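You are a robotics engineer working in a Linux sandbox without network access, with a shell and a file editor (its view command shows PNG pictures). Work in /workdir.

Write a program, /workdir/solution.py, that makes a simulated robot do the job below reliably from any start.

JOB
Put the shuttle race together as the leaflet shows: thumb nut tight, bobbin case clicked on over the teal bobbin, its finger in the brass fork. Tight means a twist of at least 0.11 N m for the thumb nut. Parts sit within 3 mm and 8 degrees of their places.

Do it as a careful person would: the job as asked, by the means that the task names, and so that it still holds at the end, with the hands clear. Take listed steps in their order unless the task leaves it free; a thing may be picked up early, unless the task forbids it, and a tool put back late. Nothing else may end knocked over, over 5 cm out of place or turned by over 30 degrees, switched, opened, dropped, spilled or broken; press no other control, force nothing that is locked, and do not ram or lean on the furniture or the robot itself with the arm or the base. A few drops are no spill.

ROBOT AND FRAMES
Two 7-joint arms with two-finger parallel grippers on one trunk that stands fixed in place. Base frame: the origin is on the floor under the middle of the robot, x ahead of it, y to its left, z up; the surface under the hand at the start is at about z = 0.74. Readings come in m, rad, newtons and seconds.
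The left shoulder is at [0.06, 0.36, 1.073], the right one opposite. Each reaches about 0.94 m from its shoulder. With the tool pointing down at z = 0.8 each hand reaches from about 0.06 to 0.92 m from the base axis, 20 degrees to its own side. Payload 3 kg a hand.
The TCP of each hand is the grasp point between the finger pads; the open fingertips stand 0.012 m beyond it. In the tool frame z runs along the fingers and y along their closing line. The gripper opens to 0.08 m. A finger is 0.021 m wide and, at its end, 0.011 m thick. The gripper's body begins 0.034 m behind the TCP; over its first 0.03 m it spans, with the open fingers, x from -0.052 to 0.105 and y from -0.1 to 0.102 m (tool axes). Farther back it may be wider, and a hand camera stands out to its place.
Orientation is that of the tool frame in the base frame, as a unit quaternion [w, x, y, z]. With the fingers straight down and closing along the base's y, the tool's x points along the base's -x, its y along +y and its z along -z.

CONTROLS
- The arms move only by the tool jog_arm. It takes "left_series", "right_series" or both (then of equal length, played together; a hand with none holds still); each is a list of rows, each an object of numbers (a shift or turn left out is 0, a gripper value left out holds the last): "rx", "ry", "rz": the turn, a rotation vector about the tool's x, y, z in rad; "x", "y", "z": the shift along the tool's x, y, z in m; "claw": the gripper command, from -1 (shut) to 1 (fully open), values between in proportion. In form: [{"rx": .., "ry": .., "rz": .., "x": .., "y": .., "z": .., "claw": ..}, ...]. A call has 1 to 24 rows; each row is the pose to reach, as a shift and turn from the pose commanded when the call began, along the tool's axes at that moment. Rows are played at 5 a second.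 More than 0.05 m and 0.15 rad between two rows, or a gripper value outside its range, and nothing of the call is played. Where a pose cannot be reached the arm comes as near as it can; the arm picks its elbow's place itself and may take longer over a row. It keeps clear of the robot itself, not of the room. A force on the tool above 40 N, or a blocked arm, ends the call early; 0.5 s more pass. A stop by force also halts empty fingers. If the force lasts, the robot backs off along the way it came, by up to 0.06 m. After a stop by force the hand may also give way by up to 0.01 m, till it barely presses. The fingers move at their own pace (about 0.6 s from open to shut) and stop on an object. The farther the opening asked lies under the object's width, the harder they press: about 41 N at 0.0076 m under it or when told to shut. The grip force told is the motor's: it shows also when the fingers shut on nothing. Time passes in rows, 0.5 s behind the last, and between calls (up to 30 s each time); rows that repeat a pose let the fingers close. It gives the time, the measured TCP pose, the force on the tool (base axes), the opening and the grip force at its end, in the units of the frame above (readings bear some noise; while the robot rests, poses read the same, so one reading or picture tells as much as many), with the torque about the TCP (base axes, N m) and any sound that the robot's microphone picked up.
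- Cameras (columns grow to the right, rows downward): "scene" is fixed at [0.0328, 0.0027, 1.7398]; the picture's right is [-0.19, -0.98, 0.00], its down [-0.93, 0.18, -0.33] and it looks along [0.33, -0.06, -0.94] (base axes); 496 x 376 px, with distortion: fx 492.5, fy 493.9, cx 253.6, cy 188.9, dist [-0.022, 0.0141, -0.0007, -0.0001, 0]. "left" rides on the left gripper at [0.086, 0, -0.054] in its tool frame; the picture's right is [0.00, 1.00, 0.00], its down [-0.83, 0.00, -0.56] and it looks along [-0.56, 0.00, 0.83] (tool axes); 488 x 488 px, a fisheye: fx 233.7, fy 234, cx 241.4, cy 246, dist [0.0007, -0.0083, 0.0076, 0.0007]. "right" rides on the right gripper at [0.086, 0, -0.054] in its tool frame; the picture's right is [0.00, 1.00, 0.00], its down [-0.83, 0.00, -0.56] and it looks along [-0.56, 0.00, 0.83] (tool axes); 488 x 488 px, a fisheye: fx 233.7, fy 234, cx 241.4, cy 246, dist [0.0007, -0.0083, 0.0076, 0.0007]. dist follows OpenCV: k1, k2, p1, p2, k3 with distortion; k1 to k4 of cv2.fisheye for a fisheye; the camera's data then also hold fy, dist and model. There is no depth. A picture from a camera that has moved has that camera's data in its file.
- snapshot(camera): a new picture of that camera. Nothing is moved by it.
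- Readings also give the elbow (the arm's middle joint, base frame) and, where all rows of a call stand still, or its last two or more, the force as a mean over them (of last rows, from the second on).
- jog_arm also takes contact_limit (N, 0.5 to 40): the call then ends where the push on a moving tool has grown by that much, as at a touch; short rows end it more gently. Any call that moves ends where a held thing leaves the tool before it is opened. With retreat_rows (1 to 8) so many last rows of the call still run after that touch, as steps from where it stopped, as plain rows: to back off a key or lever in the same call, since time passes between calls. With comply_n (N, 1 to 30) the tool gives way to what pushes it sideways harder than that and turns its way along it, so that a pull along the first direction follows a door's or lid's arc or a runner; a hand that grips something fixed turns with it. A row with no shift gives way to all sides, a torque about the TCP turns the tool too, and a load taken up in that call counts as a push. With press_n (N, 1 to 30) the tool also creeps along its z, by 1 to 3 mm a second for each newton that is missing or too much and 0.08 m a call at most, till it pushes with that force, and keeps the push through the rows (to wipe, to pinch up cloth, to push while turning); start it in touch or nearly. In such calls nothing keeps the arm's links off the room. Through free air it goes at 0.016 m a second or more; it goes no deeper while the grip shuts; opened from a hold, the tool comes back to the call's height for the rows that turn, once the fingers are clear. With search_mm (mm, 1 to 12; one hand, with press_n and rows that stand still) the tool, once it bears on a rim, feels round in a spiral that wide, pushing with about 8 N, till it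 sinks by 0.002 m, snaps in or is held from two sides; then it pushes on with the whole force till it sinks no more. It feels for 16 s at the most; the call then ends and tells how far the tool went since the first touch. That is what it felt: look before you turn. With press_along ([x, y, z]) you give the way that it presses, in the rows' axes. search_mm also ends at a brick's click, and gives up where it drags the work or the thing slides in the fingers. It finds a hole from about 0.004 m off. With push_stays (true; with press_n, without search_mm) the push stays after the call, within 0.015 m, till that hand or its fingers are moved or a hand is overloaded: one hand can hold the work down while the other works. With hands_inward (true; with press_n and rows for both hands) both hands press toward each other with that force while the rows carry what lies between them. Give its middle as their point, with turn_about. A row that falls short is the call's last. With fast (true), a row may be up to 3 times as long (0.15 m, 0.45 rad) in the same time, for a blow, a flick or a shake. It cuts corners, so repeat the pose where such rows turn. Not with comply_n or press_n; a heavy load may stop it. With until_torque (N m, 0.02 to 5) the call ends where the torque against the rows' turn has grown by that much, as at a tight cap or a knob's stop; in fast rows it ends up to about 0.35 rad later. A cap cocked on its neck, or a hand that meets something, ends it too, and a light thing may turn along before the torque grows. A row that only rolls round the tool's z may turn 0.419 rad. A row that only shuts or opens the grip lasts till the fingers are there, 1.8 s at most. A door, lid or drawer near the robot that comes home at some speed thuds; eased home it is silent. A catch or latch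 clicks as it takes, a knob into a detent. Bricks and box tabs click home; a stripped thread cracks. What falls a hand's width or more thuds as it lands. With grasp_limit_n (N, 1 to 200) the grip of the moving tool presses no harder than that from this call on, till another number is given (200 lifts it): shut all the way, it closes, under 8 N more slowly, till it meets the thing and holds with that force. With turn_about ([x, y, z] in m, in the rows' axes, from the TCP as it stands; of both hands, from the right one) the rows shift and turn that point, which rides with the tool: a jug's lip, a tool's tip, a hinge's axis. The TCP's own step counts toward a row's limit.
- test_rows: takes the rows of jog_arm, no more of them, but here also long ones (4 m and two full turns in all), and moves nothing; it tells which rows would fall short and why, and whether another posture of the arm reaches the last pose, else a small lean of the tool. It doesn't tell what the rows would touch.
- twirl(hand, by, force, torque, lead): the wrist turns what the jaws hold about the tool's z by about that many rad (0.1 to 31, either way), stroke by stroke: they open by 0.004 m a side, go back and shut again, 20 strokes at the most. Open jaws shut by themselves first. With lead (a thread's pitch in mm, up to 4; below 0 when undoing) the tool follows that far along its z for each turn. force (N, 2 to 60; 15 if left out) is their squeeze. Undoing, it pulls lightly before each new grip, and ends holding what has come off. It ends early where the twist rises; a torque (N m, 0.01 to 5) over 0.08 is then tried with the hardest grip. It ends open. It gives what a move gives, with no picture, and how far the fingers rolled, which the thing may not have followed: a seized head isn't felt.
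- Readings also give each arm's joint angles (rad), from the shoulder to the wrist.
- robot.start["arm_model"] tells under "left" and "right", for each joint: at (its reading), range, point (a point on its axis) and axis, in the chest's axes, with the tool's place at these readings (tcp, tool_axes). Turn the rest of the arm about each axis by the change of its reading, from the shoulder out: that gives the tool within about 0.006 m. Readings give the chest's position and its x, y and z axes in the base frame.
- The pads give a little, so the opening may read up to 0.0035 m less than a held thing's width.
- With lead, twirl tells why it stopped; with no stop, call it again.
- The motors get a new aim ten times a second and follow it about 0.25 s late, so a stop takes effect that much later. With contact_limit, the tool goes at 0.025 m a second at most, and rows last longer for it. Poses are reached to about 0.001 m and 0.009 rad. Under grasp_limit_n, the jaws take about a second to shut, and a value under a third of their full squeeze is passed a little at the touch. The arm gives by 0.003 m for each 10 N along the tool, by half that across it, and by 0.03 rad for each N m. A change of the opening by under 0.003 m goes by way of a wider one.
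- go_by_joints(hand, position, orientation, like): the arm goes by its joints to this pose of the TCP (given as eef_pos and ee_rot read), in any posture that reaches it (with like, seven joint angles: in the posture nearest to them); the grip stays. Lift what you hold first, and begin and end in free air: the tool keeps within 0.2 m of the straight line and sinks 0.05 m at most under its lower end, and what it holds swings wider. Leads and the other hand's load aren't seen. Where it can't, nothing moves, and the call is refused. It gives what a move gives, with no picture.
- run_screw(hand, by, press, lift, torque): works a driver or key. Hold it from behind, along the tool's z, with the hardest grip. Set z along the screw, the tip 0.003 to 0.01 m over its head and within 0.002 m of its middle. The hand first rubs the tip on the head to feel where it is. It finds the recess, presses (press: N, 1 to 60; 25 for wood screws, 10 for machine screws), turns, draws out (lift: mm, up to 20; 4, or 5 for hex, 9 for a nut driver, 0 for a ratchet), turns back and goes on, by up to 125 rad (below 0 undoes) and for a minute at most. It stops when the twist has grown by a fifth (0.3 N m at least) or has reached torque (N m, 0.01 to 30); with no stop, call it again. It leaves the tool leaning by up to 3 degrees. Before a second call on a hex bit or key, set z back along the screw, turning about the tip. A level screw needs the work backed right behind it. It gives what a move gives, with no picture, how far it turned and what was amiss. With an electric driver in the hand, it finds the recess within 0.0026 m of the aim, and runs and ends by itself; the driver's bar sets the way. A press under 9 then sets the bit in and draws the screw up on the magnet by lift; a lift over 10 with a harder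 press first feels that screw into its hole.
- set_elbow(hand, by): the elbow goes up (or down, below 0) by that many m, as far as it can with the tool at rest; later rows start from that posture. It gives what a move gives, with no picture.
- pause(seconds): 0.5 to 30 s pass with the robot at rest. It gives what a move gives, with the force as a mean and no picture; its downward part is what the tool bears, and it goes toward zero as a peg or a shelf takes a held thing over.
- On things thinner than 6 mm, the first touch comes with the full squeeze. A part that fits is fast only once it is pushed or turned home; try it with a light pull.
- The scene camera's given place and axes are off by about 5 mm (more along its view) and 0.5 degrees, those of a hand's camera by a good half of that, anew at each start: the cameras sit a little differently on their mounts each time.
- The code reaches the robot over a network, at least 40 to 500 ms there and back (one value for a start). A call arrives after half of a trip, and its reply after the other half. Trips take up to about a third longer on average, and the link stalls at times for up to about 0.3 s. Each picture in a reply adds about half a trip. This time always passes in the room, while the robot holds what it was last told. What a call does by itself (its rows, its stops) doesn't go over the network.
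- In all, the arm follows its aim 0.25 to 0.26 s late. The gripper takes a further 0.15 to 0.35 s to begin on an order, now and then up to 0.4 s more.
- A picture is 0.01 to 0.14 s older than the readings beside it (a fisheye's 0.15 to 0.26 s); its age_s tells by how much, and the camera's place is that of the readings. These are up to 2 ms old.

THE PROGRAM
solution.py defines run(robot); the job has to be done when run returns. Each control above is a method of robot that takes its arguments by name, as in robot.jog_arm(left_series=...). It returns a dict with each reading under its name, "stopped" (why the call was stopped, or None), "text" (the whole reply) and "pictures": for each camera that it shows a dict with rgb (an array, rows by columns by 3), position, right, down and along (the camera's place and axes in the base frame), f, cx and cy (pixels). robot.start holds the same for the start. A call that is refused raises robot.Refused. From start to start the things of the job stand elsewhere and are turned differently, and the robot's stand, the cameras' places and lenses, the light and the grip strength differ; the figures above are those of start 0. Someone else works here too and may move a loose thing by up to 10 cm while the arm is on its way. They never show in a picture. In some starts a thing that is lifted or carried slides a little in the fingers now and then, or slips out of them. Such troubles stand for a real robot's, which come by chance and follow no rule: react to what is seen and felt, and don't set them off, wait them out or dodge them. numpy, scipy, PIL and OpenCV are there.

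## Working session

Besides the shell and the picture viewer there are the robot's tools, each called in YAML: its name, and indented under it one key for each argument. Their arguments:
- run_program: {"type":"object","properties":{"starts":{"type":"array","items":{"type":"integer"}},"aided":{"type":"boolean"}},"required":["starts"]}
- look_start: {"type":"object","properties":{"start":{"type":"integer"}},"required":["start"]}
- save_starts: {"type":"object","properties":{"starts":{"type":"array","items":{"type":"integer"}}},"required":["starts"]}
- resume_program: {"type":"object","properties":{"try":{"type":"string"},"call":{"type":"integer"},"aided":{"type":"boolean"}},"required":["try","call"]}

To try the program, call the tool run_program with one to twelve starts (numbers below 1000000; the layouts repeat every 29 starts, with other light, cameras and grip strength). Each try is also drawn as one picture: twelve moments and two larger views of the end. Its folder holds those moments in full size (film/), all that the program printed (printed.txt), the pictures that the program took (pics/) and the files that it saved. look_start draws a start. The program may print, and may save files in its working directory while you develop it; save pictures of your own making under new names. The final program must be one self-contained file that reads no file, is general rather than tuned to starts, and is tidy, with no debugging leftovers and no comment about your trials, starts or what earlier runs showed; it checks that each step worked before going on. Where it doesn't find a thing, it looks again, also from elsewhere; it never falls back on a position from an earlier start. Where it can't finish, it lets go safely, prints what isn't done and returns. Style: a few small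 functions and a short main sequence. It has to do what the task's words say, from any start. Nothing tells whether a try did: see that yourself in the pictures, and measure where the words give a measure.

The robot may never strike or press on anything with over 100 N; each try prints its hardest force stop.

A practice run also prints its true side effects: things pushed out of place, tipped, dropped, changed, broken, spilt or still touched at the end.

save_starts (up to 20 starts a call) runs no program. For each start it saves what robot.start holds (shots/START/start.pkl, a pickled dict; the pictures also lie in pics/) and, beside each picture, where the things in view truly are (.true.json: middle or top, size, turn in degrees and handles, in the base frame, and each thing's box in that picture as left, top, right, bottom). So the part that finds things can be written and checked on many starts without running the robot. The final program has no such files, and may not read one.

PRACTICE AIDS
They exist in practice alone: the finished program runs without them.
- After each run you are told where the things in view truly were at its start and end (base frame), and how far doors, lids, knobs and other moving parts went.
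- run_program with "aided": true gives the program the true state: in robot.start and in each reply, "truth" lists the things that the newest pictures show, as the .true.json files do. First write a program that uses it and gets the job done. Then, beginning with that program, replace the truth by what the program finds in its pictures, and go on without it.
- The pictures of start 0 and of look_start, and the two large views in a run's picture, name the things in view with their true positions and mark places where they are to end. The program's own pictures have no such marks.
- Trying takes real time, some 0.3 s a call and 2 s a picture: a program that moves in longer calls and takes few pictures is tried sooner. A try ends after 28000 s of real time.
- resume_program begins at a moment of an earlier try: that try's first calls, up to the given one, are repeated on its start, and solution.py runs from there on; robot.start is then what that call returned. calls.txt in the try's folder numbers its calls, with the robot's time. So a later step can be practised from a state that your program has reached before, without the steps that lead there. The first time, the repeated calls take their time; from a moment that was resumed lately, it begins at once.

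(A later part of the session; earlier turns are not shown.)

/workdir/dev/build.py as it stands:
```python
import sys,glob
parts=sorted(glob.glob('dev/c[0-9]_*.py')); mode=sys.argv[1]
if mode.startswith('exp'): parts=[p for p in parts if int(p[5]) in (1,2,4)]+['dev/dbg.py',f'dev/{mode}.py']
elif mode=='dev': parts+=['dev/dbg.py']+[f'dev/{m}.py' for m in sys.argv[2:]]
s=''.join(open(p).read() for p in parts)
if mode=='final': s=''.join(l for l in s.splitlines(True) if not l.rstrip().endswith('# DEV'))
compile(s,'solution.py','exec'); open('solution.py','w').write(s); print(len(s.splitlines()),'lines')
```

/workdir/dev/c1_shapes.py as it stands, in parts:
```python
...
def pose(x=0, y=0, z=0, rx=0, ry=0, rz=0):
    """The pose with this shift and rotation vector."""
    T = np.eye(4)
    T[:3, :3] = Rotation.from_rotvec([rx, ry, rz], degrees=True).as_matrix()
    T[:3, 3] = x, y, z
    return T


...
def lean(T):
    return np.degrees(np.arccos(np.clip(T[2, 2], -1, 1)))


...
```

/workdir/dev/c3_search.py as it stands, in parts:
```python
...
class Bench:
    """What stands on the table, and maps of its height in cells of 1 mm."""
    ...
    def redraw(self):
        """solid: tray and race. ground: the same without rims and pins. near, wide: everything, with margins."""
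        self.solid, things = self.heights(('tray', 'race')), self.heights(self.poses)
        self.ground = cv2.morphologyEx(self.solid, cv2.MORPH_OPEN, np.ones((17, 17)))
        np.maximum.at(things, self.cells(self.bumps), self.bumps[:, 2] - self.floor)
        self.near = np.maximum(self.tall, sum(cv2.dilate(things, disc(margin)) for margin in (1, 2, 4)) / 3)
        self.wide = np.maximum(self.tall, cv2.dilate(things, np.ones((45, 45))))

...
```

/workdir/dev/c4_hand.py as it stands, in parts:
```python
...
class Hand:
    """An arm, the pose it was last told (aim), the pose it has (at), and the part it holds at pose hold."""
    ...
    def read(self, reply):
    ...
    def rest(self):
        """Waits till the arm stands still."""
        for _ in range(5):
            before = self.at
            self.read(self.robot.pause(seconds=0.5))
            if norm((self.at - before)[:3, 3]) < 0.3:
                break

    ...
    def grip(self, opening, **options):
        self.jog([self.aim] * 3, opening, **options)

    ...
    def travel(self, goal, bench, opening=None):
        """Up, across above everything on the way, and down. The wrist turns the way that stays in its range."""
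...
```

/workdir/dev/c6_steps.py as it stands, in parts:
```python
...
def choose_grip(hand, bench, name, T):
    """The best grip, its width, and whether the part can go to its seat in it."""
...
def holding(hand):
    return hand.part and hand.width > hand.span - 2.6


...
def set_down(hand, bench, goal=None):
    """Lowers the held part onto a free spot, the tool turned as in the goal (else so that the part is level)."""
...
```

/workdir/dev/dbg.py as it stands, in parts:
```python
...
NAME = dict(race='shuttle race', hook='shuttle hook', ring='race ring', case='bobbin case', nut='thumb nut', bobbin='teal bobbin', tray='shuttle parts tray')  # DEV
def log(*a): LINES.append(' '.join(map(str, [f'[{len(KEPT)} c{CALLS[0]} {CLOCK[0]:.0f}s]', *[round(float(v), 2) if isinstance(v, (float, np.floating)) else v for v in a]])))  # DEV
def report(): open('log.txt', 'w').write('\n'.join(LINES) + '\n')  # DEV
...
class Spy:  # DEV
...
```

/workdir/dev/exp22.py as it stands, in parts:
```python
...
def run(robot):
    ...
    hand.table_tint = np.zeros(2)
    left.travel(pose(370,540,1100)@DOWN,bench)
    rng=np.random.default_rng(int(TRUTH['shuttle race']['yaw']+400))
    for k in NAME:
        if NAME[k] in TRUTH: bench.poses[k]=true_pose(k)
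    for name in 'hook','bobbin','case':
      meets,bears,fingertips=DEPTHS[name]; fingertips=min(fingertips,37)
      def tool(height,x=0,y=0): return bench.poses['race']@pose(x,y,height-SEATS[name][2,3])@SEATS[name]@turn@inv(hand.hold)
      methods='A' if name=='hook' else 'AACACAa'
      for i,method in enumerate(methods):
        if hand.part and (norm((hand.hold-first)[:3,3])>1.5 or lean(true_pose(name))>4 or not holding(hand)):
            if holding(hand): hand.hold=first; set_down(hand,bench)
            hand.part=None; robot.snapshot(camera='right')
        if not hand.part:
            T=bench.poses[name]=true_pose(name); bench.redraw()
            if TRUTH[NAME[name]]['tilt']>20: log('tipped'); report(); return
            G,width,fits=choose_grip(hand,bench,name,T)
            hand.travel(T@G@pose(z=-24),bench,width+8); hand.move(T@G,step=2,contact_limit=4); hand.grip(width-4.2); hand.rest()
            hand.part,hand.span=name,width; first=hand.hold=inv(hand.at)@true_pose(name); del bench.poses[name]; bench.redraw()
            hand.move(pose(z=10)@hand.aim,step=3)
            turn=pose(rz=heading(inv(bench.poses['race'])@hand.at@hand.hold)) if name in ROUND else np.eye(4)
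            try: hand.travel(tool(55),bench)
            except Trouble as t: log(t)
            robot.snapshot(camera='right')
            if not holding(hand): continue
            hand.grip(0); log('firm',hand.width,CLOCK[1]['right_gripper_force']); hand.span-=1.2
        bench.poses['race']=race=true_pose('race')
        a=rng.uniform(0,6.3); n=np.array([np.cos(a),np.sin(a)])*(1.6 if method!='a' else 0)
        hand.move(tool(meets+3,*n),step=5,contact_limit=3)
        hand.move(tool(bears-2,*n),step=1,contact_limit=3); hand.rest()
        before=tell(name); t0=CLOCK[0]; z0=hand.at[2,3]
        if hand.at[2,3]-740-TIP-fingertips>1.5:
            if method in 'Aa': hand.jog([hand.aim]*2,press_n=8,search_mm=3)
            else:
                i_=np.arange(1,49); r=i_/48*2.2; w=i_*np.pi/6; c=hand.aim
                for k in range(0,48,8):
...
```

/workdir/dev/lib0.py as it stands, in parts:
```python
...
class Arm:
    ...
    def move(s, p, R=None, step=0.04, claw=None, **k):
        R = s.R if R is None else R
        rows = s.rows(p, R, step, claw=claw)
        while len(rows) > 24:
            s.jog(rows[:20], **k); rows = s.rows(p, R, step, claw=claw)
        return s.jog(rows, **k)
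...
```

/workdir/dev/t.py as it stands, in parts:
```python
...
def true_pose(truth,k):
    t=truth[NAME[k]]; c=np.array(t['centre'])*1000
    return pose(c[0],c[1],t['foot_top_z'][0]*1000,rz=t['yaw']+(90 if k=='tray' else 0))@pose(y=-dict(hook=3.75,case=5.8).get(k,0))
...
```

run_program:
  starts: [2,0,20,22]
  aided: true

```text
start 2: the program crashed; ended at 146 s after 76 calls; force stops 0; side effects: bobbin case is still touched; picture: runs/037_start2/film.png
truly, at the start (base frame, m): shuttle race middle [0.481, 0.012, 0.761], turned 160.0 degrees; shuttle hook middle [0.629, 0.013, 0.749], turned -20.0 degrees; teal bobbin middle [0.65, -0.106, 0.746], turned 116.0 degrees; race ring middle [0.468, 0.131, 0.746], turned -88.0 degrees; thumb nut middle [0.534, 0.12, 0.748], turned 28.0 degrees; bobbin case middle [0.516, -0.344, 0.749], turned 176.0 degrees; shuttle parts tray middle [0.48, -0.204, 0.747], turned -89.0 degrees; yellow t-shirt middle [0.756, 0.35, 0.777]; leaflet middle [0.806, -0.072, 0.873], turned -92.0 degrees; green long-sleeved top middle [0.753, -0.453, 0.769]
truly, at the end (base frame, m): shuttle race middle [0.481, 0.012, 0.761], turned 160.0 degrees; shuttle hook middle [0.636, 0.083, 0.749], turned -16.0 degrees; teal bobbin middle [0.477, 0.012, 0.768], turned 111.0 degrees; race ring middle [0.468, 0.131, 0.746], turned -88.0 degrees; thumb nut middle [0.534, 0.12, 0.748], turned 28.0 degrees; bobbin case middle [0.479, 0.009, 0.795], turned 152.0 degrees; shuttle parts tray middle [0.48, -0.204, 0.747], turned -89.0 degrees; leaflet middle [0.806, -0.072, 0.873], turned -92.0 degrees; yellow t-shirt middle [0.756, 0.35, 0.777]
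Traceback (most recent call last):
  File "solution.py", line 1153, in run
    if holding(hand): hand.hold=first; set_down(hand,bench)
                                       ~~~~~~~~^^^^^^^^^^^^
  File "solution.py", line 902, in set_down
    spot, tool = free_spot(hand, bench), inv(hand.hold) if goal is None else goal
                 ~~~~~~~~~^^^^^^^^^^^^^
  File "solution.py", line 892, in free_spot
    room = np.minimum(bench.room, ndimage.distance_transform_edt(bench.wide == 0) + 20)[cells]
                      ^^^^^^^^^^
AttributeError: 'Bench' object has no attribute 'room'

start 0: the program crashed; ended at 220 s after 116 calls; force stops 0; side effects: bobbin case is still touched; picture: runs/037_start0/film.png
truly, at the start (base frame, m): shuttle race middle [0.485, 0.091, 0.761], turned 89.0 degrees; shuttle hook middle [0.309, -0.269, 0.749], turned -90.0 degrees; teal bobbin middle [0.332, -0.028, 0.746], turned 93.0 degrees; race ring middle [0.453, -0.161, 0.757], turned 71.0 degrees; thumb nut middle [0.317, -0.113, 0.748], turned -129.0 degrees; bobbin case middle [0.373, -0.096, 0.749], turned -127.0 degrees; yellow t-shirt middle [0.656, 0.3, 0.777]; leaflet middle [0.683, -0.118, 0.873], turned -90.0 degrees; shuttle parts tray middle [0.424, -0.268, 0.747], turned -88.0 degrees; green long-sleeved top middle [0.653, -0.503, 0.769]
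truly, at the end (base frame, m): shuttle race middle [0.481, 0.085, 0.761], turned 89.0 degrees; shuttle hook middle [0.479, 0.085, 0.771], turned 91.0 degrees; teal bobbin middle [0.482, 0.085, 0.77], turned 86.0 degrees; race ring middle [0.453, -0.161, 0.757], turned 71.0 degrees; thumb nut middle [0.317, -0.113, 0.748], turned -129.0 degrees; bobbin case middle [0.48, 0.086, 0.794], turned 89.0 degrees; yellow t-shirt middle [0.656, 0.3, 0.777]; leaflet middle [0.683, -0.118, 0.873], turned -90.0 degrees; shuttle parts tray middle [0.424, -0.268, 0.747], turned -88.0 degrees
Traceback (most recent call last):
  File "solution.py", line 1153, in run
    if holding(hand): hand.hold=first; set_down(hand,bench)
                                       ~~~~~~~~^^^^^^^^^^^^
  File "solution.py", line 902, in set_down
    spot, tool = free_spot(hand, bench), inv(hand.hold) if goal is None else goal
                 ~~~~~~~~~^^^^^^^^^^^^^
  File "solution.py", line 892, in free_spot
    room = np.minimum(bench.room, ndimage.distance_transform_edt(bench.wide == 0) + 20)[cells]
                      ^^^^^^^^^^
AttributeError: 'Bench' object has no attribute 'room'

start 20: the program crashed; ended at 203 s after 109 calls; force stops 0; side effects: bobbin case is still touched; picture: runs/037_start20/film.png
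truly, at the start (base frame, m): shuttle race middle [0.477, 0.112, 0.761], turned 99.0 degrees; shuttle hook middle [0.548, -0.144, 0.749], turned -12.0 degrees; teal bobbin middle [0.315, -0.093, 0.746], turned 18.0 degrees; race ring middle [0.455, -0.038, 0.76], turned 68.0 degrees; thumb nut middle [0.47, -0.178, 0.754], turned 87.0 degrees; bobbin case middle [0.3, -0.041, 0.749], turned -164.0 degrees; leaflet middle [0.707, 0.05, 0.873], turned -85.0 degrees; green long-sleeved top middle [0.653, -0.353, 0.769]; yellow t-shirt middle [0.656, 0.45, 0.777]; shuttle parts tray middle [0.432, -0.108, 0.747], turned -93.0 degrees
truly, at the end (base frame, m): shuttle race middle [0.477, 0.109, 0.761], turned 99.0 degrees; shuttle hook middle [0.473, 0.108, 0.771], turned 103.0 degrees; teal bobbin middle [0.476, 0.109, 0.77], turned 23.0 degrees; race ring middle [0.455, -0.038, 0.76], turned 68.0 degrees; thumb nut middle [0.47, -0.178, 0.754], turned 87.0 degrees; bobbin case middle [0.471, 0.107, 0.8], turned 98.0 degrees; shuttle parts tray middle [0.432, -0.108, 0.747], turned -93.0 degrees; leaflet middle [0.707, 0.05, 0.873], turned -85.0 degrees; yellow t-shirt middle [0.656, 0.45, 0.777]
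Traceback (most recent call last):
  File "solution.py", line 1153, in run
    if holding(hand): hand.hold=first; set_down(hand,bench)
                                       ~~~~~~~~^^^^^^^^^^^^
  File "solution.py", line 902, in set_down
    spot, tool = free_spot(hand, bench), inv(hand.hold) if goal is None else goal
                 ~~~~~~~~~^^^^^^^^^^^^^
  File "solution.py", line 892, in free_spot
    room = np.minimum(bench.room, ndimage.distance_transform_edt(bench.wide == 0) + 20)[cells]
                      ^^^^^^^^^^
AttributeError: 'Bench' object has no attribute 'room'

start 22: the program crashed; ended at 67 s after 30 calls; force stops 0; side effects: race bobbin is still touched; picture: runs/037_start22/film.png
truly, at the start (base frame, m): shuttle race middle [0.482, 0.139, 0.761], turned 85.0 degrees; shuttle hook middle [0.345, -0.084, 0.749], turned 95.0 degrees; teal bobbin middle [0.344, -0.183, 0.746], turned 138.0 degrees; race ring middle [0.359, 0.007, 0.746], turned 150.0 degrees; thumb nut middle [0.526, -0.122, 0.754], turned -47.0 degrees; bobbin case middle [0.488, -0.056, 0.755], turned -43.0 degrees; leaflet middle [0.716, 0.062, 0.873], turned -90.0 degrees; shuttle parts tray middle [0.486, -0.14, 0.747], turned -87.0 degrees; yellow t-shirt middle [0.706, 0.45, 0.777]; green long-sleeved top middle [0.703, -0.353, 0.769]
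truly, at the end (base frame, m): shuttle race middle [0.482, 0.139, 0.761], turned 85.0 degrees; shuttle hook middle [0.479, 0.139, 0.771], turned 84.0 degrees; teal bobbin middle [0.482, 0.139, 0.793], turned 136.0 degrees; race ring middle [0.359, 0.007, 0.746], turned 150.0 degrees; thumb nut middle [0.526, -0.122, 0.754], turned -47.0 degrees; bobbin case middle [0.488, -0.056, 0.755], turned -43.0 degrees; leaflet middle [0.716, 0.062, 0.873], turned -90.0 degrees; shuttle parts tray middle [0.486, -0.14, 0.747], turned -87.0 degrees; yellow t-shirt middle [0.706, 0.45, 0.777]
Traceback (most recent call last):
  File "solution.py", line 1153, in run
    if holding(hand): hand.hold=first; set_down(hand,bench)
                                       ~~~~~~~~^^^^^^^^^^^^
  File "solution.py", line 902, in set_down
    spot, tool = free_spot(hand, bench), inv(hand.hold) if goal is None else goal
                 ~~~~~~~~~^^^^^^^^^^^^^
  File "solution.py", line 892, in free_spot
    room = np.minimum(bench.room, ndimage.distance_transform_edt(bench.wide == 0) + 20)[cells]
                      ^^^^^^^^^^
AttributeError: 'Bench' object has no attribute 'room'
```

```bash
cd /workdir && for r in runs/037*; do echo $r; sed 's/array//g; s/  */ /g; s/^\[[^]]*\] //' $r/log.txt | cut -c1-260; done
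```

```text
runs/037_start0
grip hook [ 0. 4.5 18.5 90. ] 28.2 cost 6.19 0.82 roll -20.02
firm 27.2 39.2
hook A (([-1.1, -0.8, 28. , 0. ]), 0) -> (([ 1. , -0.7, 22. , 1. ]), 0) tips 29.0 sank 5.6 t 8.8 race [-2. 1. 0.] hold [ 0.2 0.1 -0. ] [0.0, -1.1, -0.7] touch: [-0.0011, -0.0015, 0.0] | stopped in row 2 (right hand): it sank an 
end ('true', ([ 1. , -0.7, 22. , 1. ]), 0)
grip bobbin [ 0. 0. 15. -50.] 20.2 cost 0.04 0 roll -7.67
firm 18.9 40.8
bobbin A (([ 1., 0., 34., 4.]), 0) -> (([ 1., 0., 34., 4.]), 0) tips 37.0 sank 0.0 t 1.1 race [-0. -0. 0.] hold [-0.2 0.7 0.3] [-1.0, -0.3, 0.3] 
bobbin A (([-1., -1., 39., 4.]), 0) -> (([-0., -0., 34., 4.]), 1) tips 36.9 sank 5.6 t 4.1 race [-0. -0. 0.] hold [0.2 0.2 0.1] [-0.1, 0.9, 0.2] touch: [-0.0013, 0.0008, -0.0056] | stopped in row 2 (right hand): it sank 
bobbin C (([-1., -0., 38., 4.]), 1) -> (([-1., -0., 34., 4.]), 1) tips 37.4 sank 3.7 t 5.5 race [-0. -0. 0.] hold [-0.2 -0.2 -0. ] [1.7, 3.3, -0.5] orce on the tool changed by as much as was asked; the commanded pose now l 
bobbin A (([-0., 2., 36., 4.]), 1) -> (([ 1., 0., 33., 6.]), 1) tips 36.7 sank 2.2 t 18.3 race [-4.1 2.9 0. ] hold [ 0.2 -0.2 -0.3] [1.7, -0.3, 4.8] touch: [-0.0019, -0.0035, -0.0002] 
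bobbin C (([-1., 1., 39., 4.]), 1) -> (([-0., 1., 33., 4.]), 1) tips 36.8 sank 5.9 t 7.1 race [-0. 0. 0.] hold [ 0.4 0.3 -0.6] [2.8, 0.2, -0.3] orce on the tool changed by as much as was asked; the commanded pose now l 
bobbin A (([-2., 2., 39., 4.]), 1) -> (([-0., 0., 33., 4.]), 2) tips 36.5 sank 6.2 t 6.0 race [-0. 0. 0.] hold [-0.2 0.2 -0.6] [0.8, 0.8, 0.1] touch: [0.0017, 0.0021, -0.0059] | stopped in row 2 (right hand): it sank 
bobbin a (([-0., 0., 33., 4.]), 2) -> (([-0., 0., 33., 4.]), 2) tips 36.8 sank 0.0 t 1.1 race [-0. 0. 0.] hold [-0.3 -0.3 -0.2] [0.1, 0.3, -0.1] 
end ('true', ([-0., 0., 24., 4.]), 0)
grip case [ 0. 0. 20. -130.] 24.6 cost 0.31 0.4 roll 62.06
firm 23.4 39.4
case A (([ 1.9, -0.8, 37. , 0. ]), 0) -> (([-0.1, 0.2, 28. , 0. ]), 3) tips 37.0 sank 8.1 t 6.0 race [-0. 0. 0.] hold [ 0.6 -0.1 -1. ] [1.6, 0.6, 1.2] touch: [-0.0017, -0.0022, -0.0077] | stopped in row 2 (right hand): it san 
case A (([ 0.9, 2.2, 36. , 0. ]), 3) -> (([-1.2, 0.2, 28. , -1. ]), 4) tips 37.2 sank 7.5 t 8.4 race [-0. 0. 0.] hold [ 0.2 0.1 -0.7] [-0.6, 0.6, 1.1] touch: [0.0016, -0.0024, -0.0073] | stopped in row 2 (right hand): it sank 
case C (([ 0.9, -1.8, 35. , 0. ]), 4) -> (([-0.1, -2.8, 28. , 0. ]), 5) tips 37.1 sank 6.5 t 14.3 race [-0. 0. 0.] hold [-0.7 -0.5 -0.6] [-6.3, -0.7, 2.4] orce on the tool changed by as much as was asked; the commanded pose now l 
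runs/037_start2
grip hook [ 0. 6.1 18.5 0. ] 17.4 cost 0.27 0.5 roll -53.36
end ('true', ([-121.6, -116. , 0. , -176. ]), 0)
grip bobbin [ 0. 0. 15. -90.] 20.2 cost 0.01 0 roll 2.71
firm 19.4 20.6
bobbin A (([ -1.9, -0.7, 25. , -44. ]), 0) -> (([ -1.9, -0.7, 25. , -44. ]), 0) tips 28.0 sank 0.0 t 1.1 race [ 0. 0. -0.] hold [ 0.2 -0.7 -0. ] [0.6, 0.4, 0.3] 
bobbin A (([ 1.9, 0.7, 25. , -44. ]), 0) -> (([ 1.9, 0.7, 25. , -44. ]), 0) tips 28.0 sank 0.0 t 1.1 race [ 0. 0. -0.] hold [-0.1 0.2 0.6] [-0.4, 0.0, -0.2] 
bobbin C (([ -1.9, -0.7, 25. , -44. ]), 0) -> (([ -1.9, -0.7, 25. , -44. ]), 0) tips 28.0 sank 0.0 t 1.1 race [ 0. 0. -0.] hold [ 0.2 -0.4 0.4] [-0.4, 0.3, 0.4] 
bobbin A (([ 1.5, 1.6, 25. , -44. ]), 0) -> (([ 1.5, 1.6, 25. , -44. ]), 0) tips 27.9 sank 0.0 t 1.1 race [ 0. 0. -0.] hold [0.4 0.5 0.8] [-0.2, 0.7, 0.3] 
bobbin C (([ -0.3, 0.9, 25. , -44. ]), 0) -> (([ -0.3, 0.9, 25. , -44. ]), 0) tips 28.1 sank 0.0 t 1.1 race [ 0. 0. -0.] hold [-0.2 -0.7 0.6] [0.1, -0.1, 0.2] 
bobbin A (([ -0.9, -0.3, 25. , -44. ]), 0) -> (([ -0.9, -0.3, 25. , -44. ]), 0) tips 28.1 sank 0.0 t 1.1 race [ 0. 0. -0.] hold [ 0.3 0.6 -0.1] [0.7, -0.6, -0.1] 
bobbin a (([ 0.3, -0.9, 25. , -44. ]), 0) -> (([ 0.3, -0.9, 25. , -44. ]), 0) tips 27.9 sank 0.0 t 1.1 race [ 0. 0. -0.] hold [ 0.4 -0.5 0.2] [0.5, 0.7, 0.3] 
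end ('true', ([ 0.3, -0.9, 22. , -45. ]), 0)
grip case [ 0. 0. 23.5 -130. ] 24.6 cost 3.72 0.0 roll 43.27
firm 23.5 20.5
case A (([-1.7, -2. , 33. , -3. ]), 1) -> (([ 0. , -2.2, 22. , -8. ]), 28) tips 43.0 sank 5.6 t 4.9 race [ 0. 0. -0.] hold [ 1.6 0.9 -8.1] [-0.7, -0.7, 0.2] touch: [-0.0002, 0.0011, -0.0049] | stopped in row 2 (right hand): it sank 
runs/037_start20
grip hook [ 0. 6.1 18.5 0. ] 17.4 cost 0.18 0.18 roll -36.08
firm 16.1 42.3
hook A (([ 1.6, 0. , 28. , 0. ]), 1) -> (([-0.4, 0.4, 22. , 0. ]), 0) tips 28.4 sank 6.2 t 5.1 race [-0. 0. 0.] hold [0.3 0.5 0.3] [0.5, 0.0, 0.1] touch: [-0.0001, -0.0022, -0.0059] | stopped in row 2 (right hand): it san 
end ('true', ([-0.4, 0.4, 22. , 0. ]), 0)
grip bobbin [ 0. 0. 15. -10.] 20.2 cost 0.19 0 roll -38.32
firm 19.1 42.4
bobbin A (([ -1. , 0.2, 35. , -105. ]), 0) -> (([ -1. , 0.2, 35. , -105. ]), 0) tips 37.1 sank 0.0 t 1.1 race [-0. 0. 0.] hold [-0.2 0.2 -0.2] [-0.8, -0.3, 0.6] 
bobbin A (([ 0.2, 1. , 39. , -80. ]), 0) -> (([ 1.1, 0.8, 35. , -81. ]), 0) tips 36.9 sank 4.4 t 10.7 race [-2. 0.3 0. ] hold [-0. 0.2 -0.2] [1.5, -0.3, 0.4] touch: [0.0005, -0.0016, -0.0042] | stopped in row 2 (right hand): it sank 
bobbin C (([ 2.1, 0.7, 36. , -81. ]), 0) -> (([ 2.1, 0.7, 36. , -81. ]), 0) tips 37.6 sank 0.1 t 1.2 race [-0. 0. 0.] hold [0.1 0.9 0.2] [0.8, -0.1, 0.2] 
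bobbin A (([ 0.2, 1. , 36. , -81. ]), 0) -> (([ 0.2, 1. , 36. , -81. ]), 0) tips 38.0 sank 0.0 t 1.1 race [-0. 0. 0.] hold [0.2 0.6 0.5] [1.1, -0.3, 0.6] 
bobbin C (([ 1.1, 0.8, 35. , -81. ]), 0) -> (([ 1.1, 0.8, 35. , -81. ]), 0) tips 37.4 sank 0.0 t 1.1 race [-0. 0. 0.] hold [-0.3 -0.3 -0.8] [2.4, -0.2, 1.4] 
bobbin A (([ -0.3, -2. , 37. , -80. ]), 0) -> (([ 0., 0., 35., -80.]), 1) tips 37.3 sank 1.8 t 9.4 race [-1. 0.2 0. ] hold [-0.3 0. -0.3] [0.5, -0.2, -0.4] touch: [-0.001, -0.002, 0.0004] | stopped in row 2 (right hand): it sank a 
bobbin a (([ 1. , -0.2, 35. , -81. ]), 1) -> (([ 1. , -0.2, 35. , -81. ]), 1) tips 37.1 sank 0.0 t 1.1 race [0. 0. 0.] hold [-0.1 0. -0.4] [0.3, 0.2, 0.9] 
end ('true', ([ 1. , -0.2, 24. , -81. ]), 0)
grip case [ 0. 0. 20. -130.] 24.6 cost 0.06 0.39 roll 12.3
firm 23.5 40.6
case A (([ 0. , 1.3, 29. , -1. ]), 0) -> (([ 0. , 1.3, 29. , -1. ]), 0) tips 37.0 sank 0.0 t 1.1 race [0. 0. 0.] hold [-1. 0.2 0.3] [-0.4, 0.4, -0.5] 
case A (([-1.2, -0.5, 37. , 0. ]), 0) -> (([-0. , 0.3, 28. , 0. ]), 4) tips 37.2 sank 8.0 t 7.6 race [0. 0. 0.] hold [-0. -0.3 -1.5] [-0.6, -1.1, 0.8] touch: [-0.0007, 0.0002, -0.0079] | stopped in row 2 (right hand): it sank 
case C (([-1.3, -1.5, 36. , 0. ]), 4) -> (([-1.1, 0.4, 32. , -1. ]), 6) tips 41.7 sank 3.4 t 17.4 race [0. 0. 0.] hold [-0.3 -0.1 -0.7] [0.1, 0.7, -0.8] orce on the tool changed by as much as was asked; the commanded pose now l 
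runs/037_start22
grip hook [ 0. 6.1 18.5 0. ] 17.4 cost 0.25 0.17 roll 50.7
firm 16.2 40.9
hook A (([-1.3, -0.8, 27. , -0. ]), 0) -> (([-0.3, -0.8, 22. , -0. ]), 0) tips 28.5 sank 5.5 t 4.3 race [ 0. -0. -0.] hold [-0.9 -0.1 -0.1] [0.2, -0.2, -0.9] touch: [-0.0001, 0.0015, -0.0056] | stopped in row 2 (right hand): it sank 
end ('true', ([-0.3, -0.8, 22. , -0. ]), 0)
grip bobbin [ 0. 0. 15. -110.] 20.2 cost 0.02 0 roll -3.93
firm 18.4 40.9
bobbin A (([-1. , -0.1, 32. , 51. ]), 0) -> (([-1. , -0.1, 32. , 51. ]), 0) tips 37.1 sank 0.0 t 1.4 race [ 0. -0. -0.] hold [-0.6 -0.4 -2.7] [0.0, -0.1, 0.9] 
```

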